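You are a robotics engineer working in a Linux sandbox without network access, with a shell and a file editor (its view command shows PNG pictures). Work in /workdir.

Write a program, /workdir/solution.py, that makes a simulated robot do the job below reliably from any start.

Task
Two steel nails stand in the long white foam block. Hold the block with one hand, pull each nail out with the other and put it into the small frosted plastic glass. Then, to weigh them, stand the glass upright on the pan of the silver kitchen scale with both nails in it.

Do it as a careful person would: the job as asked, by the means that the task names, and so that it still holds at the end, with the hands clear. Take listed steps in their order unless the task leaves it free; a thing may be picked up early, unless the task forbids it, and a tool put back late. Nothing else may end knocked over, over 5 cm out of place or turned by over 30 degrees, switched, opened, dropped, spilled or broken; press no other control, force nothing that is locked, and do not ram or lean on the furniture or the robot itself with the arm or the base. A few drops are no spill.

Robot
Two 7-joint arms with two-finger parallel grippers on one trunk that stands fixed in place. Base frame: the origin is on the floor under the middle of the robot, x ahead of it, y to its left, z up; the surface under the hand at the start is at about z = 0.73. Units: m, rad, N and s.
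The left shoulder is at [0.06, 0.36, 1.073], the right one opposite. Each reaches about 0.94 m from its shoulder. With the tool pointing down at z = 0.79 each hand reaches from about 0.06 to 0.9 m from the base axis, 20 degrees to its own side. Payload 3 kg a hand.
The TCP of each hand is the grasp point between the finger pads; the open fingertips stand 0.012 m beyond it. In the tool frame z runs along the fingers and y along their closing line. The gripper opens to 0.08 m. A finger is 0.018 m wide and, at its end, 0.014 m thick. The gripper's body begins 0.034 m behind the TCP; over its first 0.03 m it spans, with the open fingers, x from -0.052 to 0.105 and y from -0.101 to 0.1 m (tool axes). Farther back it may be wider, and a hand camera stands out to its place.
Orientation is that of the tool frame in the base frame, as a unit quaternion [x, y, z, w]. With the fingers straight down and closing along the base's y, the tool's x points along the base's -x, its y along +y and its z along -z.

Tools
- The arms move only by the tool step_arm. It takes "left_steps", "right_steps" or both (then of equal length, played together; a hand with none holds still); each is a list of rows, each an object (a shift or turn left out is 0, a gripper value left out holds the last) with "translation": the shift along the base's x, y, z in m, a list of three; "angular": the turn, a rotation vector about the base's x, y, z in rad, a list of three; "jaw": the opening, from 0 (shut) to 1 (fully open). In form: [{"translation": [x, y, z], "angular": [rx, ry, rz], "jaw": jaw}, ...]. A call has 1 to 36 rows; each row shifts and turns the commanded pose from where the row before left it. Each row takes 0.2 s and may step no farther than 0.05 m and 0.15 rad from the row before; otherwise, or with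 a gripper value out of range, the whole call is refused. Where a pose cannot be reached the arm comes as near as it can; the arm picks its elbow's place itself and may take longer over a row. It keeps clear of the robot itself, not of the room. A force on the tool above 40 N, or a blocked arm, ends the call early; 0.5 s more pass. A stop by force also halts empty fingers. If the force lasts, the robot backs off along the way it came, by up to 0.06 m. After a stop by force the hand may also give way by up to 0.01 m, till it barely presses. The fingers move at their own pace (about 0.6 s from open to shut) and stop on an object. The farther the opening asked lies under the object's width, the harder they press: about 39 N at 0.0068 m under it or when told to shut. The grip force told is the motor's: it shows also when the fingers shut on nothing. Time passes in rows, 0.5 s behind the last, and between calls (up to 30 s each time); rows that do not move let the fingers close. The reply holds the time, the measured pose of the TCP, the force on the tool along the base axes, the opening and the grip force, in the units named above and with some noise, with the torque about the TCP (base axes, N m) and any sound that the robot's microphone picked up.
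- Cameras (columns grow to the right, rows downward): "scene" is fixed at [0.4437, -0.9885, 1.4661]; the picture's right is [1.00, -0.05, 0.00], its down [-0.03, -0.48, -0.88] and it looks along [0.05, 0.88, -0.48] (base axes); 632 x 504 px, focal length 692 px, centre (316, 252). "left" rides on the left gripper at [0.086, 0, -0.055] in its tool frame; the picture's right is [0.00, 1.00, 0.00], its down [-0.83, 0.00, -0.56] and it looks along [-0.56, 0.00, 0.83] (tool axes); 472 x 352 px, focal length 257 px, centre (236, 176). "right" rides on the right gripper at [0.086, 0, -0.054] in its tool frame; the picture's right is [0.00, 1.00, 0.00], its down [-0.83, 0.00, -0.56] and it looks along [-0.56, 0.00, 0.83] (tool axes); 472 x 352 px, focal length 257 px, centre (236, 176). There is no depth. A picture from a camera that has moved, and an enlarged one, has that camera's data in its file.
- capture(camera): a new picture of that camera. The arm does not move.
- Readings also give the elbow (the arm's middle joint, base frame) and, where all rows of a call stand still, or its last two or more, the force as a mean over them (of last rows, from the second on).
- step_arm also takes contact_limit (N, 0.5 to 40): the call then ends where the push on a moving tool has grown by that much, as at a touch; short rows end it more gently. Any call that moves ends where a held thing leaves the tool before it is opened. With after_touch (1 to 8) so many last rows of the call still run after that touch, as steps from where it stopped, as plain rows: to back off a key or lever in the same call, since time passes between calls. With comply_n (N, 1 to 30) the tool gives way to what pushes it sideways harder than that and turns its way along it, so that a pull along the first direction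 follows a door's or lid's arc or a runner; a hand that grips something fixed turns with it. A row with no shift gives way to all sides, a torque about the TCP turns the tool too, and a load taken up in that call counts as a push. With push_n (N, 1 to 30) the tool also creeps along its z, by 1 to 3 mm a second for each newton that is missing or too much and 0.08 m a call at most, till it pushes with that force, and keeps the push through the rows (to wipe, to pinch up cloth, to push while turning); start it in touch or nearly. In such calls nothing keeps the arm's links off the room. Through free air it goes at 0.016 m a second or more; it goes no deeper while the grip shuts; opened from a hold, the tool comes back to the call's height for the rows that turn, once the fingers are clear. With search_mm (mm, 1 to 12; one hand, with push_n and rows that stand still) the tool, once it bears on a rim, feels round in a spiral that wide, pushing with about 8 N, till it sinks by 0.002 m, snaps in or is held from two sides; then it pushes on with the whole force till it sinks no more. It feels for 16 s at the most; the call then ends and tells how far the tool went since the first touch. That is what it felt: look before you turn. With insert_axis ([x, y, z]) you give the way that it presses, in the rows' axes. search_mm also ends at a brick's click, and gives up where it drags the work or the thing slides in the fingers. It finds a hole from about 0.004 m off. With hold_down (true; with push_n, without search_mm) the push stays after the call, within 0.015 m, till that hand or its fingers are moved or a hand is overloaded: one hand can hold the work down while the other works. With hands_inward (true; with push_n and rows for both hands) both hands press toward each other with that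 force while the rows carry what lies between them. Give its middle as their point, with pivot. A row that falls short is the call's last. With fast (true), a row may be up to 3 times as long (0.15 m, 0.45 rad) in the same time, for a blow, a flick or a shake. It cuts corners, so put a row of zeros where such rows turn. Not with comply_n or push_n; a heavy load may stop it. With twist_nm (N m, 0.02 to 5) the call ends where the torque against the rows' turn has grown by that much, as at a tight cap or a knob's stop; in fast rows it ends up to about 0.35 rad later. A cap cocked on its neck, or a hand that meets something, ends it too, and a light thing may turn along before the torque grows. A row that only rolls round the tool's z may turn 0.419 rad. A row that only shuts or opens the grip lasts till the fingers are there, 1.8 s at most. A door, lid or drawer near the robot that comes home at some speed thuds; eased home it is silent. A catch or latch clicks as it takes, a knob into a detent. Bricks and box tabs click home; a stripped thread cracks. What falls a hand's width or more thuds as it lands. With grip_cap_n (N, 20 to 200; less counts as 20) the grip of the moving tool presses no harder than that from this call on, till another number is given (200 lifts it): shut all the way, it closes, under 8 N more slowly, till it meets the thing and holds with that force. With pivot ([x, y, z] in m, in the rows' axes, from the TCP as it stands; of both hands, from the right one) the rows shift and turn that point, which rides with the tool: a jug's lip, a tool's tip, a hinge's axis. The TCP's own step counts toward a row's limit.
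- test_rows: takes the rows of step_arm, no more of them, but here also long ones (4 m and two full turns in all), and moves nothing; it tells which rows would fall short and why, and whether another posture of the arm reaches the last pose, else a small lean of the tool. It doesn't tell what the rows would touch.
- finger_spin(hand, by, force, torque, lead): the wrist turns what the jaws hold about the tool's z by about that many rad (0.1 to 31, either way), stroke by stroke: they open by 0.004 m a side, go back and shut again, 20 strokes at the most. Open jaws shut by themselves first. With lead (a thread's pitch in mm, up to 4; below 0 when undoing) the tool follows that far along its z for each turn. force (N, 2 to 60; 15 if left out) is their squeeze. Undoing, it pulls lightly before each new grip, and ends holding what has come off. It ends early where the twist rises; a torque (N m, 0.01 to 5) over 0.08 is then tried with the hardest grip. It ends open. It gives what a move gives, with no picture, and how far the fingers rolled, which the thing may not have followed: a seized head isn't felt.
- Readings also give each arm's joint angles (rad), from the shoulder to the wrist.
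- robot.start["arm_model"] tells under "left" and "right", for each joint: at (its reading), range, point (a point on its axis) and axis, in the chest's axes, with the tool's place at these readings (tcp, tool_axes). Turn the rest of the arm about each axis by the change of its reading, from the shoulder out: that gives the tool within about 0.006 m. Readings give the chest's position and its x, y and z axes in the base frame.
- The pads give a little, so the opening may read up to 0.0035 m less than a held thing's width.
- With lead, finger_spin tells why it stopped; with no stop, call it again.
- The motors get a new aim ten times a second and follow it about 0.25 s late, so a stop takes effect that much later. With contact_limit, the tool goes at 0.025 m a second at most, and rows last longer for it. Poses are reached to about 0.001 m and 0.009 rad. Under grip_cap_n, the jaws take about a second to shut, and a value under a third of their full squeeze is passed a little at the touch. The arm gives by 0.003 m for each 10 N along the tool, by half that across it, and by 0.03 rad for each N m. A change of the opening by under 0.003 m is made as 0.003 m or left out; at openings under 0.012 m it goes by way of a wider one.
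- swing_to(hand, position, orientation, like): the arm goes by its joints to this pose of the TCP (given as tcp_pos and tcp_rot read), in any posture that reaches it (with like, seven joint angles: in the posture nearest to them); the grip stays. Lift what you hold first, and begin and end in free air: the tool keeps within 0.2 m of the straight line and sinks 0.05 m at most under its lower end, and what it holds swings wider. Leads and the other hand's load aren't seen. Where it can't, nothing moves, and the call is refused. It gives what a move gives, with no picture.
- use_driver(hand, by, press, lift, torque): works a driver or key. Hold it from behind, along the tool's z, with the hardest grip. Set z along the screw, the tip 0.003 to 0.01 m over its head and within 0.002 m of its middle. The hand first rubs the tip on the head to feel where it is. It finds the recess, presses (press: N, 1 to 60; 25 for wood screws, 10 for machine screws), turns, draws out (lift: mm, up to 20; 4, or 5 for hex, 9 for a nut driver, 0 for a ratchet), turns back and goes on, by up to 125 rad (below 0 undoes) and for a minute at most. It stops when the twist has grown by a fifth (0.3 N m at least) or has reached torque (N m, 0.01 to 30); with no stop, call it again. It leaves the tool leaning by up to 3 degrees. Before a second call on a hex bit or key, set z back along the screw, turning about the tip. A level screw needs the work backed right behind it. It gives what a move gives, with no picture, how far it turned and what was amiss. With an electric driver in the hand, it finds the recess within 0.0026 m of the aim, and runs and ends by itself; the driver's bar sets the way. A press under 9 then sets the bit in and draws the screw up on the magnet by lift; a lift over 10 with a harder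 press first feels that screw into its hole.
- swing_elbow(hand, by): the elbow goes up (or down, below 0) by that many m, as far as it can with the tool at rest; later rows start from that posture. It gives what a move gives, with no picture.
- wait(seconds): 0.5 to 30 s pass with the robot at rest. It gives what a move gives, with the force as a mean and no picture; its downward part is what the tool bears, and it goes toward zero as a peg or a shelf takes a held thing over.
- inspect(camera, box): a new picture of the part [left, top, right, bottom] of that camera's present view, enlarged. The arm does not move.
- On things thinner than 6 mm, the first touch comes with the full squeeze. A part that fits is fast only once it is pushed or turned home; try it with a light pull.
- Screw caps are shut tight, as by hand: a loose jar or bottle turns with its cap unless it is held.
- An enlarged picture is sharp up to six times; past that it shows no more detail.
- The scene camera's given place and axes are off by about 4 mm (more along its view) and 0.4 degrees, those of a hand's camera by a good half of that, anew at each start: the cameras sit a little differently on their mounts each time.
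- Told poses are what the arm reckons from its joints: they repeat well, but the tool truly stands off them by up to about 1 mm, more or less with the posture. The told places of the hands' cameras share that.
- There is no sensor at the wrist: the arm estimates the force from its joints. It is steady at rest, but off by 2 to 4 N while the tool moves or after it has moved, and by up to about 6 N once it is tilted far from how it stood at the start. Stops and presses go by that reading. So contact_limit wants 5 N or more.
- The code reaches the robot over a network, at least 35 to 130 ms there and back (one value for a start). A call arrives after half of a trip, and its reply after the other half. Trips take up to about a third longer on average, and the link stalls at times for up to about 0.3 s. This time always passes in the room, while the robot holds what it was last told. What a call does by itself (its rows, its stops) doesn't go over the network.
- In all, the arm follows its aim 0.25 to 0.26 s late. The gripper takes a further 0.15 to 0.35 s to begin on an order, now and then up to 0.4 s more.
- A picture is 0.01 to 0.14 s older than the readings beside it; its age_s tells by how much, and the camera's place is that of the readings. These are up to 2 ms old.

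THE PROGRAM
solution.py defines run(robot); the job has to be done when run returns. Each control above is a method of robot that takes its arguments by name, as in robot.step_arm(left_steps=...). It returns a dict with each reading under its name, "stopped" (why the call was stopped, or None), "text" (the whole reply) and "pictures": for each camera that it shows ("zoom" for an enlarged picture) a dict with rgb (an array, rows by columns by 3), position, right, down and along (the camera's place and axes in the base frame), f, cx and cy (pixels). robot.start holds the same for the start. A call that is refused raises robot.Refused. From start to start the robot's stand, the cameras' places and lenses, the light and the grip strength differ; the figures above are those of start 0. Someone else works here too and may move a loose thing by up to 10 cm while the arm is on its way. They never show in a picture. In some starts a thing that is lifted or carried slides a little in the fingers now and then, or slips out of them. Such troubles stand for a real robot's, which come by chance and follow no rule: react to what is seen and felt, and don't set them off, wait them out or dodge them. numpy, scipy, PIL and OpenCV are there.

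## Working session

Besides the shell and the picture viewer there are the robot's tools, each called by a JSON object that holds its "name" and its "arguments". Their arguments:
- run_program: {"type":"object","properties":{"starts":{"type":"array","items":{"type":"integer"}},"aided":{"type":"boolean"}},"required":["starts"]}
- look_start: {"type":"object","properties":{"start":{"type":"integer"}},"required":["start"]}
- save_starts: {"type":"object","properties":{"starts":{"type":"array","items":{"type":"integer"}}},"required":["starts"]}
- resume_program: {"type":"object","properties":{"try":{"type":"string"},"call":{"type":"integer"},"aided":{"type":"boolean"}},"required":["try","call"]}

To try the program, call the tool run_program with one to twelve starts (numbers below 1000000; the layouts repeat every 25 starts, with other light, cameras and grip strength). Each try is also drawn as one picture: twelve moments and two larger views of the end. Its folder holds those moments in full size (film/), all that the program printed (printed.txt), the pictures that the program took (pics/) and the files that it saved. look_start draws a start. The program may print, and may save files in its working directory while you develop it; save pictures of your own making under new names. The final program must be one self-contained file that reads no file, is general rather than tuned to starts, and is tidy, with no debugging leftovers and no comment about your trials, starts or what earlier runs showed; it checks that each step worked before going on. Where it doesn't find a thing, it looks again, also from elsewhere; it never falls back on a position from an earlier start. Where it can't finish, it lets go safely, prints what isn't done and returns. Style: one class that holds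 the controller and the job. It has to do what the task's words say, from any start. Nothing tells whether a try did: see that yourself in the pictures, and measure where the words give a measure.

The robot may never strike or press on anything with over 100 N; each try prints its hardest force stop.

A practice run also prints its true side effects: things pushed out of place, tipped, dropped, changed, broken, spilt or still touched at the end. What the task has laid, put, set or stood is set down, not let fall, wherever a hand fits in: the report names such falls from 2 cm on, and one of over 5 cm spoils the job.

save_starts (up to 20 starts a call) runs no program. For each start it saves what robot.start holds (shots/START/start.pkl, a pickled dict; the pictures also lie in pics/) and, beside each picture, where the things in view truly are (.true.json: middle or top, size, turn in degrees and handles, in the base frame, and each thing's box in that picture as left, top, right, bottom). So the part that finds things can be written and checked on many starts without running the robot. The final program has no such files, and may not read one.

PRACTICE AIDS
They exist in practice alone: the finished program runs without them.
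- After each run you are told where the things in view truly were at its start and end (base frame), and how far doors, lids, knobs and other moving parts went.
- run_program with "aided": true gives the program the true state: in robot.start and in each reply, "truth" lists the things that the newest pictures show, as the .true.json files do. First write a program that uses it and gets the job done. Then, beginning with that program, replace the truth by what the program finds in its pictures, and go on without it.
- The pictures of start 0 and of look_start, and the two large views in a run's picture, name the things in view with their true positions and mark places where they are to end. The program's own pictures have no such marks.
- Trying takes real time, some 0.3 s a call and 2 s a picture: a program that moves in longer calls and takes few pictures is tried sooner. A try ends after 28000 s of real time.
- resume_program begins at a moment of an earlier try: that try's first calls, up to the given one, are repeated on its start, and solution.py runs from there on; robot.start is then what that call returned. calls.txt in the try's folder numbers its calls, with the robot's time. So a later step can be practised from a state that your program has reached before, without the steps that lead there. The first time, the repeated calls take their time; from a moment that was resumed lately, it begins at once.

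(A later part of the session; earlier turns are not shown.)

{"name": "run_program", "arguments": {"starts": [1001,2002,3003,4004,5005,6006,7007,8009,9010,10012], "aided": true}}

```text
start 1001: the program ran to its end; ended at 96 s after 79 calls; force stops 0; side effects: none; picture: runs/015_start1001/film.png
truly, at the start (base frame, m): polystyrene foam block middle [0.75, 0.05, 0.776], turned -180.0 degrees; frosted plastic glass middle [0.75, -0.1, 0.763], turned 90.0 degrees; kitchen scale pan top [0.412, -0.03, 0.748], turned 90.0 degrees; plastic bowl middle [0.62, -0.23, 0.761], turned 90.0 degrees; wooden cube middle [0.52, -0.362, 0.75], turned 98.0 degrees; plastic bowl middle [0.506, 0.324, 0.761], turned 90.0 degrees; funnel middle [0.35, -0.25, 0.792], turned 110.0 degrees; steel nail middle [0.701, 0.053, 0.835], turned -180.0 degrees; wooden cube middle [0.705, -0.375, 0.75], turned 60.0 degrees; kitchen scale middle [0.43, -0.03, 0.739], turned 90.0 degrees; kitchen scale tare button middle [0.516, 0.025, 0.749], slid to -0.0 (shut 0.0, open 0.002); teaspoon middle [0.39, 0.14, 0.737], turned 170.0 degrees; wooden cube middle [0.645, -0.445, 0.75], turned 102.0 degrees; crumpled tissue middle [0.357, 0.445, 0.747], its own corners [[0.381, 0.5, 0.752], [0.391, 0.506, 0.759], [0.292, 0.475, 0.739], [0.296, 0.476, 0.734]], 28% lying open; wooden cube middle [0.615, -0.505, 0.75], turned 117.0 degrees; steel nail middle [0.795, 0.052, 0.835], turned -180.0 degrees
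truly, at the end (base frame, m): polystyrene foam block middle [0.751, 0.05, 0.776], turned 180.0 degrees; frosted plastic glass middle [0.411, -0.029, 0.781], turned 90.0 degrees; kitchen scale pan top [0.412, -0.03, 0.748], turned 90.0 degrees; steel nail middle [0.422, -0.027, 0.785], turned 172.0 degrees; steel nail middle [0.402, -0.029, 0.785], turned 173.0 degrees; kitchen scale middle [0.43, -0.03, 0.739], turned 90.0 degrees; kitchen scale tare button middle [0.516, 0.025, 0.749], slid to -0.0 (shut 0.0, open 0.002); teaspoon middle [0.39, 0.14, 0.737], turned 170.0 degrees; funnel middle [0.35, -0.25, 0.792], turned 110.0 degrees; plastic bowl middle [0.506, 0.324, 0.761], turned 90.0 degrees; plastic bowl middle [0.62, -0.23, 0.761], turned 90.0 degrees; crumpled tissue middle [0.357, 0.445, 0.747], its own corners [[0.381, 0.5, 0.752], [0.391, 0.506, 0.759], [0.292, 0.475, 0.739], [0.296, 0.476, 0.734]], 28% lying open; deep plastic plate middle [0.338, 0.435, 0.746], turned 90.0 degrees; wooden cube middle [0.52, -0.362, 0.75], turned 98.0 degrees
truly, parts that move: kitchen scale tare button slides from 0 (shut) to 2 (open) mm: -0 at the start, -0 to -0 on the way, -0 at the end

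start 2002: the program ran to its end; ended at 91 s after 79 calls; force stops 0; side effects: none; picture: runs/015_start2002/film.png
truly, at the start (base frame, m): polystyrene foam block middle [0.75, 0.15, 0.776], turned -180.0 degrees; frosted plastic glass middle [0.75, 0.0, 0.763], turned 90.0 degrees; kitchen scale pan top [0.412, 0.07, 0.748], turned 90.0 degrees; plastic bowl middle [0.506, 0.424, 0.761], turned 90.0 degrees; plastic bowl middle [0.62, -0.13, 0.761], turned 90.0 degrees; wooden cube middle [0.705, -0.275, 0.75], turned 60.0 degrees; teaspoon middle [0.39, 0.24, 0.737], turned 170.0 degrees; steel nail middle [0.701, 0.153, 0.835], turned -180.0 degrees; wooden cube middle [0.645, -0.345, 0.75], turned 102.0 degrees; wooden cube middle [0.52, -0.262, 0.75], turned 98.0 degrees; kitchen scale tare button middle [0.516, 0.125, 0.749], slid to -0.0 (shut 0.0, open 0.002); wooden cube middle [0.615, -0.405, 0.75], turned 117.0 degrees; crumpled tissue middle [0.357, 0.545, 0.747], its own corners [[0.381, 0.6, 0.752], [0.391, 0.606, 0.759], [0.292, 0.575, 0.739], [0.296, 0.576, 0.734]], 28% lying open; deep plastic plate middle [0.338, 0.535, 0.746], turned 90.0 degrees; kitchen scale middle [0.43, 0.07, 0.739], turned 90.0 degrees; steel nail middle [0.795, 0.152, 0.835], turned -180.0 degrees
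truly, at the end (base frame, m): polystyrene foam block middle [0.749, 0.15, 0.776], turned -180.0 degrees; frosted plastic glass middle [0.413, 0.07, 0.781], turned 89.0 degrees; kitchen scale pan top [0.412, 0.07, 0.748], turned 90.0 degrees; steel nail middle [0.424, 0.072, 0.786], turned 175.0 degrees; steel nail middle [0.403, 0.067, 0.785], turned -180.0 degrees; kitchen scale middle [0.43, 0.07, 0.739], turned 90.0 degrees; kitchen scale tare button middle [0.516, 0.125, 0.749], slid to -0.0 (shut 0.0, open 0.002); teaspoon middle [0.39, 0.24, 0.737], turned 170.0 degrees; funnel middle [0.35, -0.15, 0.792], turned 110.0 degrees; plastic bowl middle [0.506, 0.424, 0.761], turned 90.0 degrees; plastic bowl middle [0.62, -0.13, 0.761], turned 90.0 degrees; crumpled tissue middle [0.357, 0.545, 0.747], its own corners [[0.381, 0.6, 0.752], [0.391, 0.606, 0.759], [0.292, 0.575, 0.739], [0.296, 0.576, 0.734]], 28% lying open; deep plastic plate middle [0.338, 0.535, 0.746], turned 90.0 degrees; wooden cube middle [0.52, -0.262, 0.75], turned 98.0 degrees
truly, parts that move: kitchen scale tare button slides from 0 (shut) to 2 (open) mm: -0 at the start, -0 to -0 on the way, -0 at the end

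start 3003: the program ran to its end; ended at 79 s after 72 calls; force stops 1, the hardest at 40 N; side effects: glass is still touched; picture: runs/015_start3003/film.png
truly, at the start (base frame, m): polystyrene foam block middle [0.75, 0.1, 0.776], turned -180.0 degrees; frosted plastic glass middle [0.75, -0.05, 0.763], turned 90.0 degrees; kitchen scale pan top [0.412, 0.02, 0.748], turned 90.0 degrees; plastic bowl middle [0.62, -0.18, 0.761], turned 90.0 degrees; steel nail middle [0.701, 0.103, 0.835], turned -180.0 degrees; kitchen scale tare button middle [0.516, 0.075, 0.749], slid to -0.0 (shut 0.0, open 0.002); teaspoon middle [0.39, 0.19, 0.737], turned 170.0 degrees; wooden cube middle [0.705, -0.325, 0.75], turned 60.0 degrees; plastic bowl middle [0.506, 0.374, 0.761], turned 90.0 degrees; wooden cube middle [0.52, -0.312, 0.75], turned 98.0 degrees; wooden cube middle [0.645, -0.395, 0.75], turned 102.0 degrees; kitchen scale middle [0.43, 0.02, 0.739], turned 90.0 degrees; wooden cube middle [0.615, -0.455, 0.75], turned 117.0 degrees; steel nail middle [0.795, 0.102, 0.835], turned -180.0 degrees; funnel middle [0.35, -0.2, 0.792], turned 110.0 degrees; wooden cube middle [0.715, -0.51, 0.75], turned 131.0 degrees
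truly, at the end (base frame, m): polystyrene foam block middle [0.757, 0.101, 0.776], turned 180.0 degrees; frosted plastic glass middle [0.748, -0.102, 0.768], turned -112.0 degrees; kitchen scale pan top [0.412, 0.02, 0.748], turned 90.0 degrees; steel nail middle [0.734, -0.1, 0.769], turned -14.0 degrees; steel nail middle [0.748, -0.091, 0.772], turned -23.0 degrees; plastic bowl middle [0.62, -0.18, 0.761], turned 90.0 degrees; wooden cube middle [0.705, -0.325, 0.75], turned 60.0 degrees; kitchen scale tare button middle [0.516, 0.075, 0.749], slid to -0.0 (shut 0.0, open 0.002); wooden cube middle [0.52, -0.312, 0.75], turned 98.0 degrees; teaspoon middle [0.39, 0.19, 0.737], turned 170.0 degrees; wooden cube middle [0.645, -0.395, 0.75], turned 102.0 degrees; plastic bowl middle [0.506, 0.374, 0.761], turned 90.0 degrees; kitchen scale middle [0.43, 0.02, 0.739], turned 90.0 degrees; crumpled tissue middle [0.357, 0.495, 0.747], its own corners [[0.382, 0.55, 0.752], [0.391, 0.556, 0.759], [0.292, 0.525, 0.739], [0.296, 0.526, 0.734]], 28% lying open; deep plastic plate middle [0.338, 0.485, 0.746], turned 90.0 degrees; wooden cube middle [0.615, -0.455, 0.75], turned 117.0 degrees
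truly, parts that move: kitchen scale tare button slides from 0 (shut) to 2 (open) mm: -0 at the start, -0 to -0 on the way, -0 at the end

start 4004: the program ran to its end; ended at 91 s after 80 calls; force stops 0; side effects: glass tipped; picture: runs/015_start4004/film.png
truly, at the start (base frame, m): polystyrene foam block middle [0.75, 0.05, 0.776], turned -180.0 degrees; frosted plastic glass middle [0.75, -0.1, 0.763], turned 90.0 degrees; kitchen scale pan top [0.412, -0.03, 0.748], turned 90.0 degrees; plastic bowl middle [0.62, -0.23, 0.761], turned 90.0 degrees; wooden cube middle [0.52, -0.362, 0.75], turned 98.0 degrees; wooden cube middle [0.705, -0.375, 0.75], turned 60.0 degrees; steel nail middle [0.701, 0.053, 0.835], turned -180.0 degrees; wooden cube middle [0.645, -0.445, 0.75], turned 102.0 degrees; kitchen scale tare button middle [0.516, 0.025, 0.749], slid to -0.0 (shut 0.0, open 0.002); plastic bowl middle [0.506, 0.324, 0.761], turned 90.0 degrees; teaspoon middle [0.39, 0.14, 0.737], turned 170.0 degrees; funnel middle [0.35, -0.25, 0.792], turned 110.0 degrees; steel nail middle [0.795, 0.052, 0.835], turned -180.0 degrees; wooden cube middle [0.615, -0.505, 0.75], turned 117.0 degrees; kitchen scale middle [0.43, -0.03, 0.739], turned 90.0 degrees; wooden cube middle [0.51, -0.552, 0.75], turned 68.0 degrees
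truly, at the end (base frame, m): polystyrene foam block middle [0.75, 0.048, 0.776], turned 180.0 degrees; frosted plastic glass middle [0.411, -0.032, 0.774], turned 172.0 degrees; kitchen scale pan top [0.412, -0.03, 0.748], turned 90.0 degrees; kitchen scale middle [0.43, -0.03, 0.739], turned 90.0 degrees; kitchen scale tare button middle [0.516, 0.025, 0.749], slid to -0.0 (shut 0.0, open 0.002); teaspoon middle [0.39, 0.14, 0.737], turned 170.0 degrees; funnel middle [0.35, -0.25, 0.792], turned 110.0 degrees; plastic bowl middle [0.506, 0.324, 0.761], turned 90.0 degrees; plastic bowl middle [0.62, -0.23, 0.761], turned 90.0 degrees; crumpled tissue middle [0.357, 0.445, 0.747], its own corners [[0.381, 0.5, 0.752], [0.391, 0.506, 0.759], [0.292, 0.475, 0.739], [0.296, 0.476, 0.734]], 28% lying open; deep plastic plate middle [0.338, 0.435, 0.746], turned 90.0 degrees; wooden cube middle [0.52, -0.362, 0.75], turned 98.0 degrees; steel nail middle [0.761, -0.049, 0.732], turned -52.0 degrees; steel nail middle [0.759, -0.01, 0.733], turned -147.0 degrees
truly, parts that move: kitchen scale tare button slides from 0 (shut) to 2 (open) mm: -0 at the start, -0 to -0 on the way, -0 at the end

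start 5005: the program ran to its end; ended at 90 s after 80 calls; force stops 0; side effects: none; picture: runs/015_start5005/film.png
truly, at the start (base frame, m): polystyrene foam block middle [0.75, 0.15, 0.776], turned -180.0 degrees; frosted plastic glass middle [0.75, 0.0, 0.763], turned 90.0 degrees; kitchen scale pan top [0.412, 0.07, 0.748], turned 90.0 degrees; plastic bowl middle [0.506, 0.424, 0.761], turned 90.0 degrees; plastic bowl middle [0.62, -0.13, 0.761], turned 90.0 degrees; teaspoon middle [0.39, 0.24, 0.737], turned 170.0 degrees; funnel middle [0.35, -0.15, 0.792], turned 110.0 degrees; steel nail middle [0.701, 0.153, 0.835], turned -180.0 degrees; kitchen scale tare button middle [0.516, 0.125, 0.749], slid to -0.0 (shut 0.0, open 0.002); wooden cube middle [0.52, -0.262, 0.75], turned 98.0 degrees; kitchen scale middle [0.43, 0.07, 0.739], turned 90.0 degrees; crumpled tissue middle [0.357, 0.545, 0.747], its own corners [[0.381, 0.6, 0.752], [0.391, 0.606, 0.759], [0.292, 0.575, 0.739], [0.296, 0.576, 0.734]], 28% lying open; deep plastic plate middle [0.338, 0.535, 0.746], turned 90.0 degrees; wooden cube middle [0.705, -0.275, 0.75], turned 60.0 degrees; steel nail middle [0.795, 0.152, 0.835], turned -180.0 degrees; wooden cube middle [0.645, -0.345, 0.75], turned 102.0 degrees
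truly, at the end (base frame, m): polystyrene foam block middle [0.749, 0.151, 0.776], turned -180.0 degrees; frosted plastic glass middle [0.411, 0.07, 0.781], turned 91.0 degrees; kitchen scale pan top [0.412, 0.07, 0.748], turned 90.0 degrees; steel nail middle [0.42, 0.076, 0.785], turned 146.0 degrees; steel nail middle [0.403, 0.066, 0.785], turned 178.0 degrees; kitchen scale middle [0.43, 0.07, 0.739], turned 90.0 degrees; kitchen scale tare button middle [0.516, 0.125, 0.749], slid to -0.0 (shut 0.0, open 0.002); teaspoon middle [0.39, 0.24, 0.737], turned 170.0 degrees; funnel middle [0.35, -0.15, 0.792], turned 110.0 degrees; plastic bowl middle [0.506, 0.424, 0.761], turned 90.0 degrees; plastic bowl middle [0.62, -0.13, 0.761], turned 90.0 degrees; crumpled tissue middle [0.357, 0.545, 0.747], its own corners [[0.381, 0.6, 0.752], [0.391, 0.606, 0.759], [0.292, 0.575, 0.739], [0.296, 0.576, 0.734]], 28% lying open; deep plastic plate middle [0.338, 0.535, 0.746], turned 90.0 degrees; wooden cube middle [0.52, -0.262, 0.75], turned 98.0 degrees
truly, parts that move: kitchen scale tare button slides from 0 (shut) to 2 (open) mm: -0 at the start, -0 to -0 on the way, -0 at the end

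start 6006: the program ran to its end; ended at 90 s after 79 calls; force stops 0; side effects: none; picture: runs/015_start6006/film.png
truly, at the start (base frame, m): polystyrene foam block middle [0.75, 0.1, 0.776], turned -180.0 degrees; frosted plastic glass middle [0.75, -0.05, 0.763], turned 90.0 degrees; kitchen scale pan top [0.412, 0.02, 0.748], turned 90.0 degrees; plastic bowl middle [0.62, -0.18, 0.761], turned 90.0 degrees; steel nail middle [0.701, 0.103, 0.835], turned -180.0 degrees; plastic bowl middle [0.506, 0.374, 0.761], turned 90.0 degrees; wooden cube middle [0.52, -0.312, 0.75], turned 98.0 degrees; wooden cube middle [0.705, -0.325, 0.75], turned 60.0 degrees; kitchen scale tare button middle [0.516, 0.075, 0.749], slid to -0.0 (shut 0.0, open 0.002); funnel middle [0.35, -0.2, 0.792], turned 110.0 degrees; teaspoon middle [0.39, 0.19, 0.737], turned 170.0 degrees; wooden cube middle [0.645, -0.395, 0.75], turned 102.0 degrees; steel nail middle [0.795, 0.102, 0.835], turned -180.0 degrees; kitchen scale middle [0.43, 0.02, 0.739], turned 90.0 degrees; wooden cube middle [0.615, -0.455, 0.75], turned 117.0 degrees; crumpled tissue middle [0.357, 0.495, 0.747], its own corners [[0.381, 0.55, 0.752], [0.391, 0.556, 0.759], [0.292, 0.525, 0.739], [0.296, 0.526, 0.734]], 28% lying open
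truly, at the end (base frame, m): polystyrene foam block middle [0.75, 0.101, 0.776], turned -180.0 degrees; frosted plastic glass middle [0.412, 0.02, 0.781], turned 90.0 degrees; kitchen scale pan top [0.412, 0.02, 0.748], turned 90.0 degrees; steel nail middle [0.4, 0.02, 0.786], turned 172.0 degrees; steel nail middle [0.417, 0.028, 0.785], turned 174.0 degrees; kitchen scale middle [0.43, 0.02, 0.739], turned 90.0 degrees; kitchen scale tare button middle [0.516, 0.075, 0.749], slid to -0.0 (shut 0.0, open 0.002); teaspoon middle [0.39, 0.19, 0.737], turned 170.0 degrees; funnel middle [0.35, -0.2, 0.792], turned 110.0 degrees; plastic bowl middle [0.506, 0.374, 0.761], turned 90.0 degrees; plastic bowl middle [0.62, -0.18, 0.761], turned 90.0 degrees; crumpled tissue middle [0.357, 0.495, 0.747], its own corners [[0.381, 0.55, 0.752], [0.391, 0.556, 0.759], [0.292, 0.525, 0.739], [0.296, 0.526, 0.734]], 28% lying open; deep plastic plate middle [0.338, 0.485, 0.746], turned 90.0 degrees; wooden cube middle [0.52, -0.312, 0.75], turned 98.0 degrees
truly, parts that move: kitchen scale tare button slides from 0 (shut) to 2 (open) mm: -0 at the start, -0 to -0 on the way, -0 at the end

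start 7007: the program ran to its end; ended at 93 s after 79 calls; force stops 0; side effects: none; picture: runs/015_start7007/film.png
truly, at the start (base frame, m): polystyrene foam block middle [0.75, 0.05, 0.776], turned -180.0 degrees; frosted plastic glass middle [0.75, -0.1, 0.763], turned 90.0 degrees; kitchen scale pan top [0.412, -0.03, 0.748], turned 90.0 degrees; plastic bowl middle [0.506, 0.324, 0.761], turned 90.0 degrees; plastic bowl middle [0.62, -0.23, 0.761], turned 90.0 degrees; wooden cube middle [0.52, -0.362, 0.75], turned 98.0 degrees; funnel middle [0.35, -0.25, 0.792], turned 110.0 degrees; steel nail middle [0.795, 0.052, 0.835], turned -180.0 degrees; wooden cube middle [0.705, -0.375, 0.75], turned 60.0 degrees; wooden cube middle [0.645, -0.445, 0.75], turned 102.0 degrees; plastic spoon middle [0.933, 0.346, 0.785], turned 31.0 degrees; tape measure middle [0.699, 0.578, 0.747], turned 37.0 degrees; measuring tape hook middle [0.739, 0.569, 0.747], slid to -0.0 (shut 0.0, open 0.045); sorting tray middle [0.37, -0.46, 0.745], turned 93.0 degrees; kitchen scale tare button middle [0.516, 0.025, 0.749], slid to -0.0 (shut 0.0, open 0.002); wooden cube middle [0.615, -0.505, 0.75], turned 117.0 degrees
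truly, at the end (base frame, m): polystyrene foam block middle [0.75, 0.05, 0.776], turned -180.0 degrees; frosted plastic glass middle [0.412, -0.029, 0.781], turned 78.0 degrees; kitchen scale pan top [0.412, -0.03, 0.748], turned 90.0 degrees; steel nail middle [0.422, -0.024, 0.786], turned 165.0 degrees; steel nail middle [0.403, -0.029, 0.785], turned 160.0 degrees; kitchen scale middle [0.43, -0.03, 0.739], turned 90.0 degrees; kitchen scale tare button middle [0.516, 0.025, 0.749], slid to -0.0 (shut 0.0, open 0.002); teaspoon middle [0.39, 0.14, 0.737], turned 170.0 degrees; funnel middle [0.35, -0.25, 0.792], turned 110.0 degrees; plastic bowl middle [0.506, 0.324, 0.761], turned 90.0 degrees; plastic bowl middle [0.62, -0.23, 0.761], turned 90.0 degrees; crumpled tissue middle [0.357, 0.445, 0.747], its own corners [[0.382, 0.5, 0.752], [0.391, 0.506, 0.759], [0.292, 0.475, 0.739], [0.296, 0.476, 0.734]], 28% lying open; deep plastic plate middle [0.338, 0.435, 0.746], turned 90.0 degrees; wooden cube middle [0.52, -0.362, 0.75], turned 98.0 degrees
truly, parts that move: measuring tape hook slides from 0 (shut) to 45 (open) mm: -0 at the start, -0 to -0 on the way, -0 at the end; kitchen scale tare button slides from 0 (shut) to 2 (open) mm: -0 at the start, -0 to -0 on the way, -0 at the end

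start 8009: the program ran to its end; ended at 89 s after 79 calls; force stops 0; side effects: none; picture: runs/015_start8009/film.png
truly, at the start (base frame, m): polystyrene foam block middle [0.75, 0.1, 0.776], turned -180.0 degrees; frosted plastic glass middle [0.75, -0.05, 0.763], turned 90.0 degrees; kitchen scale pan top [0.412, 0.02, 0.748], turned 90.0 degrees; plastic bowl middle [0.62, -0.18, 0.761], turned 90.0 degrees; wooden cube middle [0.52, -0.312, 0.75], turned 98.0 degrees; plastic bowl middle [0.506, 0.374, 0.761], turned 90.0 degrees; funnel middle [0.35, -0.2, 0.792], turned 110.0 degrees; kitchen scale middle [0.43, 0.02, 0.739], turned 90.0 degrees; kitchen scale tare button middle [0.516, 0.075, 0.749], slid to -0.0 (shut 0.0, open 0.002); steel nail middle [0.701, 0.103, 0.835], turned -180.0 degrees; wooden cube middle [0.705, -0.325, 0.75], turned 60.0 degrees; wooden cube middle [0.645, -0.395, 0.75], turned 102.0 degrees; steel nail middle [0.795, 0.102, 0.835], turned -180.0 degrees; teaspoon middle [0.39, 0.19, 0.737], turned 170.0 degrees; wooden cube middle [0.615, -0.455, 0.75], turned 117.0 degrees; crumpled tissue middle [0.357, 0.495, 0.747], its own corners [[0.381, 0.55, 0.752], [0.391, 0.556, 0.759], [0.292, 0.525, 0.739], [0.296, 0.526, 0.734]], 28% lying open
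truly, at the end (base frame, m): polystyrene foam block middle [0.75, 0.1, 0.776], turned 180.0 degrees; frosted plastic glass middle [0.413, 0.02, 0.781], turned 90.0 degrees; kitchen scale pan top [0.412, 0.02, 0.748], turned 90.0 degrees; steel nail middle [0.424, 0.024, 0.786], turned -176.0 degrees; steel nail middle [0.402, 0.019, 0.785], turned 169.0 degrees; kitchen scale middle [0.43, 0.02, 0.739], turned 90.0 degrees; kitchen scale tare button middle [0.516, 0.075, 0.749], slid to -0.0 (shut 0.0, open 0.002); teaspoon middle [0.39, 0.19, 0.737], turned 170.0 degrees; funnel middle [0.35, -0.2, 0.792], turned 110.0 degrees; plastic bowl middle [0.506, 0.374, 0.761], turned 90.0 degrees; plastic bowl middle [0.62, -0.18, 0.761], turned 90.0 degrees; crumpled tissue middle [0.357, 0.495, 0.747], its own corners [[0.381, 0.55, 0.752], [0.391, 0.556, 0.759], [0.292, 0.525, 0.739], [0.296, 0.526, 0.734]], 28% lying open; deep plastic plate middle [0.338, 0.485, 0.746], turned 90.0 degrees; wooden cube middle [0.52, -0.312, 0.75], turned 98.0 degrees
truly, parts that move: kitchen scale tare button slides from 0 (shut) to 2 (open) mm: -0 at the start, -0 to -0 on the way, -0 at the end

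start 9010: the program ran to its end; ended at 95 s after 79 calls; force stops 0; side effects: none; picture: runs/015_start9010/film.png
truly, at the start (base frame, m): polystyrene foam block middle [0.75, 0.05, 0.776], turned -180.0 degrees; frosted plastic glass middle [0.75, -0.1, 0.763], turned 90.0 degrees; kitchen scale pan top [0.412, -0.03, 0.748], turned 90.0 degrees; plastic bowl middle [0.506, 0.324, 0.761], turned 90.0 degrees; wooden cube middle [0.52, -0.362, 0.75], turned 98.0 degrees; plastic bowl middle [0.62, -0.23, 0.761], turned 90.0 degrees; wooden cube middle [0.705, -0.375, 0.75], turned 60.0 degrees; wooden cube middle [0.645, -0.445, 0.75], turned 102.0 degrees; steel nail middle [0.701, 0.053, 0.835], turned -180.0 degrees; wooden cube middle [0.615, -0.505, 0.75], turned 117.0 degrees; funnel middle [0.35, -0.25, 0.792], turned 110.0 degrees; wooden cube middle [0.51, -0.552, 0.75], turned 68.0 degrees; steel nail middle [0.795, 0.052, 0.835], turned -180.0 degrees; sorting tray middle [0.37, -0.46, 0.745], turned 93.0 degrees; kitchen scale tare button middle [0.516, 0.025, 0.749], slid to -0.0 (shut 0.0, open 0.002); teaspoon middle [0.39, 0.14, 0.737], turned 170.0 degrees
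truly, at the end (base frame, m): polystyrene foam block middle [0.75, 0.05, 0.776], turned -180.0 degrees; frosted plastic glass middle [0.412, -0.031, 0.781], turned 90.0 degrees; kitchen scale pan top [0.412, -0.03, 0.748], turned 90.0 degrees; steel nail middle [0.421, -0.026, 0.785], turned 178.0 degrees; steel nail middle [0.402, -0.031, 0.785], turned 171.0 degrees; kitchen scale middle [0.43, -0.03, 0.739], turned 90.0 degrees; kitchen scale tare button middle [0.516, 0.025, 0.749], slid to -0.0 (shut 0.0, open 0.002); teaspoon middle [0.39, 0.14, 0.737], turned 170.0 degrees; funnel middle [0.35, -0.25, 0.792], turned 110.0 degrees; plastic bowl middle [0.506, 0.324, 0.761], turned 90.0 degrees; plastic bowl middle [0.62, -0.23, 0.761], turned 90.0 degrees; crumpled tissue middle [0.357, 0.445, 0.747], its own corners [[0.381, 0.5, 0.752], [0.391, 0.506, 0.759], [0.292, 0.475, 0.739], [0.296, 0.476, 0.734]], 28% lying open; deep plastic plate middle [0.338, 0.435, 0.746], turned 90.0 degrees; wooden cube middle [0.52, -0.362, 0.75], turned 98.0 degrees
truly, parts that move: kitchen scale tare button slides from 0 (shut) to 2 (open) mm: -0 at the start, -0 to -0 on the way, -0 at the end

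start 10012: the program ran to its end; ended at 83 s after 72 calls; force stops 0; side effects: glass is still touched; picture: runs/015_start10012/film.png
truly, at the start (base frame, m): polystyrene foam block middle [0.75, 0.1, 0.776], turned -180.0 degrees; frosted plastic glass middle [0.75, -0.05, 0.763], turned 90.0 degrees; kitchen scale pan top [0.412, 0.02, 0.748], turned 90.0 degrees; steel nail middle [0.701, 0.103, 0.835], turned -180.0 degrees; plastic bowl middle [0.62, -0.18, 0.761], turned 90.0 degrees; wooden cube middle [0.52, -0.312, 0.75], turned 98.0 degrees; plastic bowl middle [0.506, 0.374, 0.761], turned 90.0 degrees; wooden cube middle [0.705, -0.325, 0.75], turned 60.0 degrees; wooden cube middle [0.645, -0.395, 0.75], turned 102.0 degrees; kitchen scale tare button middle [0.516, 0.075, 0.749], slid to -0.0 (shut 0.0, open 0.002); steel nail middle [0.795, 0.102, 0.835], turned -180.0 degrees; wooden cube middle [0.615, -0.455, 0.75], turned 117.0 degrees; teaspoon middle [0.39, 0.19, 0.737], turned 170.0 degrees; funnel middle [0.35, -0.2, 0.792], turned 110.0 degrees; wooden cube middle [0.51, -0.502, 0.75], turned 68.0 degrees; kitchen scale middle [0.43, 0.02, 0.739], turned 90.0 degrees
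truly, at the end (base frame, m): polystyrene foam block middle [0.75, 0.1, 0.776], turned 180.0 degrees; frosted plastic glass middle [0.75, -0.101, 0.768], turned -113.0 degrees; kitchen scale pan top [0.412, 0.02, 0.748], turned 90.0 degrees; steel nail middle [0.733, -0.098, 0.769], turned -12.0 degrees; steel nail middle [0.746, -0.091, 0.77], turned -127.0 degrees; plastic bowl middle [0.62, -0.18, 0.761], turned 90.0 degrees; wooden cube middle [0.705, -0.325, 0.75], turned 60.0 degrees; kitchen scale tare button middle [0.516, 0.075, 0.749], slid to -0.0 (shut 0.0, open 0.002); wooden cube middle [0.52, -0.312, 0.75], turned 98.0 degrees; teaspoon middle [0.39, 0.19, 0.737], turned 170.0 degrees; plastic bowl middle [0.506, 0.374, 0.761], turned 90.0 degrees; wooden cube middle [0.645, -0.395, 0.75], turned 102.0 degrees; kitchen scale middle [0.43, 0.02, 0.739], turned 90.0 degrees; crumpled tissue middle [0.357, 0.495, 0.747], its own corners [[0.381, 0.55, 0.752], [0.391, 0.556, 0.759], [0.292, 0.525, 0.739], [0.296, 0.526, 0.734]], 28% lying open; deep plastic plate middle [0.338, 0.485, 0.746], turned 90.0 degrees; wooden cube middle [0.615, -0.455, 0.75], turned 117.0 degrees
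truly, parts that move: kitchen scale tare button slides from 0 (shut) to 2 (open) mm: -0 at the start, -0 to -0 on the way, -0 at the end
```

```bash
cd /workdir && for d in runs/015_*; do echo $d; grep -E "MOVED|FAIL|SHORT|thud|snap|  no " $d/log.txt | cut -c1-220; done
```

```text
runs/015_start1001
runs/015_start10012
   MOVED frosted plastic glass [0.743, -0.053, 0.763] -> [0.744, -0.052, 0.862] 90.0 0
   MOVED frosted plastic glass [0.738, -0.054, 0.863] -> [0.697, -0.1, 0.935] -112.0 18
   MOVED frosted plastic glass [0.697, -0.101, 0.935] -> [0.715, -0.102, 0.866] -112.0 18
   MOVED frosted plastic glass [0.715, -0.102, 0.866] -> [0.714, -0.101, 0.795] -112.0 18
   MOVED frosted plastic glass [0.714, -0.101, 0.795] -> [0.731, -0.102, 0.866] -111.0 18
   MOVED frosted plastic glass [0.731, -0.101, 0.866] -> [0.731, -0.101, 0.795] -112.0 18
   MOVED frosted plastic glass [0.731, -0.101, 0.795] -> [0.748, -0.1, 0.866] -112.0 17
   MOVED frosted plastic glass [0.749, -0.101, 0.865] -> [0.749, -0.102, 0.795] -112.0 17
   MOVED frosted plastic glass [0.748, -0.103, 0.794] -> [0.75, -0.101, 0.768] -113.0 17
82.8 right go [-0. -0.] SHORT 0.020 at [ 0.7334 -0.0993  0.8024] w 0.0801/0.0196 g 0.0/0.2 F [-5.0, -2.8, 33.0]  
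FAILED short
runs/015_start2002
runs/015_start3003
   MOVED polystyrene foam block [0.751, 0.101, 0.781] -> [0.755, 0.109, 0.778] -177.0 2
   MOVED polystyrene foam block [0.755, 0.109, 0.778] -> [0.757, 0.101, 0.777] 180.0 0
   MOVED frosted plastic glass [0.744, -0.052, 0.763] -> [0.744, -0.051, 0.862] 89.0 1
   MOVED frosted plastic glass [0.739, -0.054, 0.864] -> [0.697, -0.101, 0.936] -112.0 18
   MOVED frosted plastic glass [0.697, -0.101, 0.936] -> [0.714, -0.101, 0.867] -112.0 18
   MOVED frosted plastic glass [0.714, -0.102, 0.867] -> [0.714, -0.102, 0.796] -112.0 18
   MOVED frosted plastic glass [0.714, -0.102, 0.796] -> [0.731, -0.103, 0.865] -112.0 18
   MOVED frosted plastic glass [0.731, -0.103, 0.865] -> [0.731, -0.103, 0.797] -112.0 18
   MOVED frosted plastic glass [0.731, -0.101, 0.797] -> [0.749, -0.101, 0.867] -112.0 18
   MOVED frosted plastic glass [0.749, -0.101, 0.867] -> [0.748, -0.101, 0.795] -112.0 18
   MOVED frosted plastic glass [0.748, -0.101, 0.795] -> [0.748, -0.102, 0.768] -112.0 18
78.5 right go [0. 0.] SHORT 0.019 at [ 0.7311 -0.1014  0.8019] w 0.0794/0.0236 g 0.1/0.1 F [-1.0, -1.0, 3.1] stopped in row 4 (right hand): the force on the tool passed its limit at 40 N (the readings are from after the 
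FAILED short
runs/015_start4004
44.5 right go [209. -20.] SHORT 0.023 at [0.7952 0.0521 0.8815] w 0.0445/0.0364 g 1.9/0.0 F [0.3, -1.1, 2.5] stopped in row 2 (left hand): the held thing left the tool; the commanded pose is now the measured one 
   MOVED frosted plastic glass [0.749, -0.1, 0.763] -> [0.74, -0.103, 0.763] 90.0 2
   MOVED frosted plastic glass [0.743, -0.102, 0.764] -> [0.74, -0.104, 0.857] 88.0 3
   MOVED frosted plastic glass [0.74, -0.104, 0.857] -> [0.668, -0.066, 0.756] -106.0 85
60.5 right go [201. -10.]  at [ 0.7495 -0.0996  0.8991] w 0.0445/0.0793 g 2.0/0.1 F [-0.3, -0.4, 1.3]  ['heard: thud']
   MOVED frosted plastic glass [0.662, -0.07, 0.756] -> [0.582, -0.107, 0.756] -174.0 85
   MOVED frosted plastic glass [0.582, -0.107, 0.756] -> [0.572, -0.11, 0.756] -170.0 85
runs/015_start5005
    no (np.float64(214.8610167239174), -40) : row 7 (row 7: the arm would meet the other arm; short by 0.004 m and 0.0 rad; no clear p
runs/015_start6006
runs/015_start7007
   MOVED frosted plastic glass [0.749, -0.1, 0.763] -> [0.741, -0.104, 0.763] 94.0 0
   MOVED frosted plastic glass [0.741, -0.104, 0.763] -> [0.751, -0.099, 0.763] 79.0 0
runs/015_start8009
runs/015_start9010
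```

```bash
cd /workdir && sed -n '8,48p' runs/015_start3003/log.txt | cut -c1-175; python3 - <<'E'
import pickle,cv2,numpy as np
ims=[]
for s in (3003,4004,7007):
    rec=pickle.load(open(f'runs/015_start{s}/rec.pkl','rb'))
    for t in ('inz0','deep1','inz1','hoverz1'):
        r=[x for x in rec if x['tag']==t][0]; ims.append(r['pic']['rgb'][:,:,::-1])
M=np.vstack([np.hstack(ims[i:i+4]) for i in range(0,12,4)])
cv2.imwrite('view/m.png',cv2.resize(M,None,fx=0.8,fy=0.8,interpolation=cv2.INTER_AREA))
E
```

```text
13.4 left jaw 0.056 at [0.626  0.0999 0.8003] w 0.0559/0.0802 g 0.0/0.0 F [1.0, -0.3, -0.9]  
15.0 left jaw 0.0507 at [0.626  0.0999 0.8002] w 0.0509/0.0802 g 0.0/0.0 F [1.0, -0.2, -0.9]  
16.4 left jaw 0.0476 at [0.626  0.0999 0.8003] w 0.0452/0.0802 g 1.5/0.1 F [1.2, -0.3, -0.5]  
18.7 left jaw 0.0445 at [0.6259 0.0998 0.8003] w 0.0441/0.0802 g 0.1/0.0 F [0.8, -0.3, -0.9]  
23.3 right go [216.   0.]  at [ 0.7504 -0.0507  0.9499] w 0.0448/0.0802 g 1.4/0.0 F [-1.2, 0.1, 0.7]  
25.0 right go [216.   0.]  at [0.701  0.1025 0.9054] w 0.0448/0.0365 g 1.3/0.0 F [-1.2, -0.9, 0.3]  
26.3 right go [216.   0.]  at [0.7007 0.1038 0.859 ] w 0.0448/0.0365 g 2.3/0.1 F [-1.5, -0.4, 0.4]  
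27.9 right jaw 0 at [0.7009 0.1035 0.8585] w 0.0448/0.0023 g 1.9/45.4 F [-0.9, 0.3, 0.4]  
29.2 right go [216.  -0.]  at [0.7007 0.1031 0.8652] w 0.0448/0.0027 g 1.7/44.8 F [-1.5, 0.2, -2.3]  ['heard: pop']
30.6 right go [216.  -0.]  at [0.7012 0.1031 0.899 ] w 0.0448/0.0027 g 1.7/44.8 F [0.3, -1.2, 0.8]  
32.2 right go [204.  -7.]  at [ 0.7502 -0.05    0.9006] w 0.0448/0.0027 g 2.4/44.6 F [0.0, 0.6, -0.5]  
33.6 right go [204.  -7.]  at [ 0.7503 -0.0502  0.835 ] w 0.0448/0.0027 g 2.2/45.3 F [-0.3, 0.0, 1.3]  
34.9 right go [204.  -7.]  at [ 0.7502 -0.0495  0.8018] w 0.0448/0.0027 g 2.8/44.8 F [-1.7, -0.3, 1.6]  
36.5 right jaw 0.0125 at [ 0.7502 -0.0496  0.8017] w 0.0448/0.0125 g 2.1/0.2 F [-1.7, -0.4, 1.7]  
38.0 right go [204.  -7.]  at [ 0.7498 -0.0502  0.9006] w 0.0448/0.0125 g 1.5/0.1 F [0.2, -0.1, 0.4]  
39.6 right go [204. -10.]  at [ 0.7501 -0.0499  0.9001] w 0.0448/0.0798 g 2.2/0.0 F [-0.6, -0.1, -0.3]  
41.7 right go [212. -25.]  at [0.7944 0.1019 0.9047] w 0.0448/0.0361 g 3.2/0.1 F [0.8, 0.5, -0.4]  
43.0 right go [212. -25.]  at [0.7953 0.102  0.8598] w 0.0448/0.0361 g 1.9/0.1 F [-0.4, -1.6, 0.9]  
44.6 right jaw 0 at [0.7955 0.1019 0.8592] w 0.0448/0.0027 g 1.9/44.8 F [-1.4, -0.6, 0.0]  
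45.8 right go [212. -25.]  at [0.7955 0.1021 0.8646] w 0.0448/0.0027 g 1.5/44.9 F [-0.3, 0.7, -1.5]  
   MOVED polystyrene foam block [0.751, 0.101, 0.781] -> [0.755, 0.109, 0.778] -177.0 2
47.2 right go [212. -25.]  at [0.7947 0.1015 0.9001] w 0.046/0.0027 g 6.4/44.9 F [-0.2, -0.9, 0.8]  ['heard: pop']
   MOVED polystyrene foam block [0.755, 0.109, 0.778] -> [0.757, 0.101, 0.777] 180.0 0
48.5 right go [204. -18.]  at [ 0.7489 -0.0495  0.9002] w 0.0437/0.0027 g 3.1/45.0 F [-0.1, 1.2, 0.0]  
50.0 right go [204. -18.]  at [ 0.7486 -0.0494  0.8352] w 0.0437/0.0023 g 2.4/44.4 F [0.1, -0.8, 1.1]  
51.3 right go [204. -18.]  at [ 0.7494 -0.051   0.8011] w 0.0437/0.0023 g 3.3/45.2 F [-1.0, 0.5, 0.2]  
52.8 right jaw 0.0125 at [ 0.7494 -0.0509  0.8013] w 0.0433/0.011 g 1.9/0.1 F [0.1, 0.2, 0.9]  
   MOVED frosted plastic glass [0.744, -0.052, 0.763] -> [0.744, -0.051, 0.862] 89.0 1
54.4 right go [204. -18.]  at [ 0.7486 -0.05    0.8997] w 0.0433/0.011 g 2.5/0.1 F [1.0, -0.2, -2.4]  
56.1 right go [204. -10.]  at [ 0.7488 -0.0493  0.9004] w 0.0433/0.0217 g 2.0/0.1 F [-0.7, -1.4, 1.1]  
58.2 left jaw 0.08 at [0.6255 0.1    0.8002] w 0.0794/0.0224 g 0.1/0.0 F [0.0, -0.6, -1.4]  
61.2 left go [0. 0.]  at [0.4997 0.3603 1.0006] w 0.0794/0.0228 g 0.0/0.0 F [0.2, -3.3, -1.5]  
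   MOVED frosted plastic glass [0.739, -0.054, 0.864] -> [0.697, -0.101, 0.936] -112.0 18
67.4 right go [0. 0.]  at [ 0.6796 -0.1002  0.97  ] w 0.0794/0.0236 g 0.1/0.1 F [1.8, -0.8, 1.4]  
70.4 left go [-85.  15.]  at [0.3885 0.2846 1.0302] w 0.0794/0.0236 g 0.1/0.1 F [1.0, 0.0, -1.5]  
   MOVED frosted plastic glass [0.697, -0.101, 0.936] -> [0.714, -0.101, 0.867] -112.0 18
71.6 right go [0. 0.]  at [ 0.6966 -0.1008  0.9004] w 0.0794/0.0236 g 0.1/0.0 F [-0.9, -0.6, -1.0]  
   MOVED frosted plastic glass [0.714, -0.102, 0.867] -> [0.714, -0.102, 0.796] -112.0 18
72.6 right go [0. 0.]  at [ 0.697  -0.1012  0.8301] w 0.0794/0.0236 g 0.0/0.0 F [-0.6, 0.3, 0.3]  
   MOVED frosted plastic glass [0.714, -0.102, 0.796] -> [0.731, -0.103, 0.865] -112.0 18
73.7 right go [0. 0.]  at [ 0.714  -0.1022  0.8991] w 0.0794/0.0236 g 0.1/0.0 F [1.1, -2.2, -0.6]  
```

View /workdir/view/m.png

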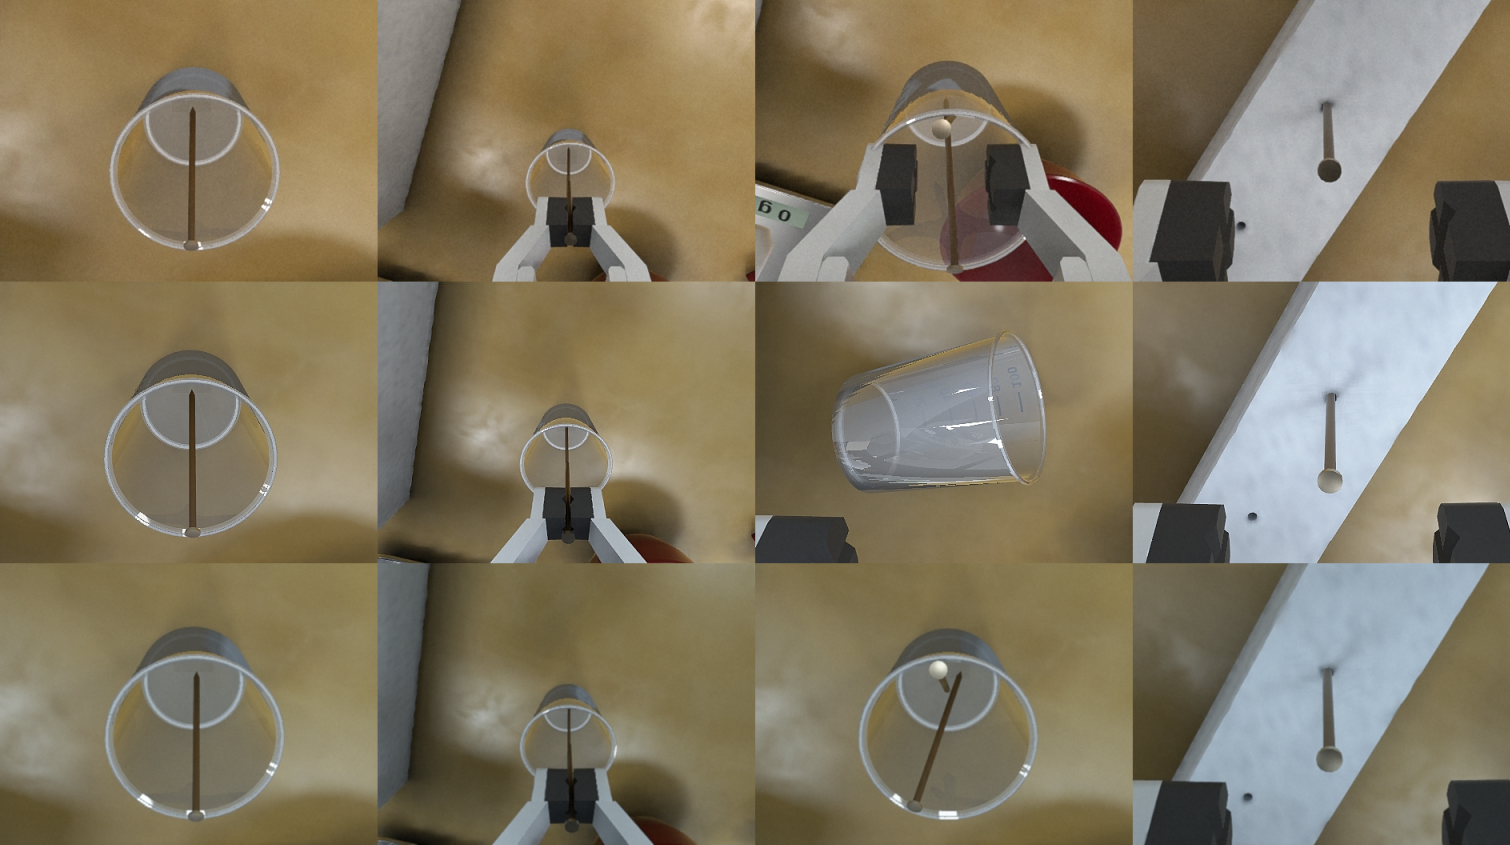

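```bash
cd /workdir && for d in runs/015_*; do echo -n "$d: "; grep -E "heard" $d/log.txt | sed -E 's/^([0-9.]+) (left|right) (go|jaw)[^a]*at \[ *([^ ]+) +([^ ]+) +([^] ]+) *\].*heard: ([a-z, ]*).*/\2 \3 z=\6 \7;/' | tr '\n' ' '; echo; done; python3 - <<'E'
import pickle,cv2,numpy as np,glob
# finger images at start: symmetric centre and tip row
ims=[]
for s in range(25):
    d=pickle.load(open(f'/workdir/shots/{s}/start.pkl','rb'))
    for h in('left','right'): ims.append(d['pictures'][h]['rgb'].astype(np.float32))
m=np.mean(ims,0).astype(np.uint8)
rec=pickle.load(open('/workdir/runs/015_start1001/rec.pkl','rb'))
o=[x for x in rec if x['tag']=='over0'][0]['pic']['rgb']
M=np.vstack([m[220:],o[220:]])[:,:,::-1]
M=cv2.resize(M,None,fx=3,fy=3,interpolation=cv2.INTER_CUBIC)
cv2.imwrite('/workdir/view/m.png',M)
E
```

```text
runs/015_start1001: right go z=0.865 pop; right go z=0.8656 pop; 
runs/015_start10012: right go z=0.8654 pop; right go z=0.8641 pop; 
runs/015_start2002: right go z=0.8641 pop; right go z=0.8999 pop; 
runs/015_start3003: right go z=0.8652 pop; right go z=0.9001 pop; 
runs/015_start4004: right go z=0.866 pop; right go z=0.865 pop; right go z=0.8991 thud; 
runs/015_start5005: right go z=0.8656 pop; right go z=0.8657 pop; 
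runs/015_start6006: right go z=0.8654 pop; right go z=0.8997 pop; 
runs/015_start7007: right go z=0.8648 pop; right go z=0.8639 pop; 
runs/015_start8009: right go z=0.8653 pop; right go z=0.8658 pop; 
runs/015_start9010: right go z=0.8648 pop; right go z=0.8653 pop; 
```

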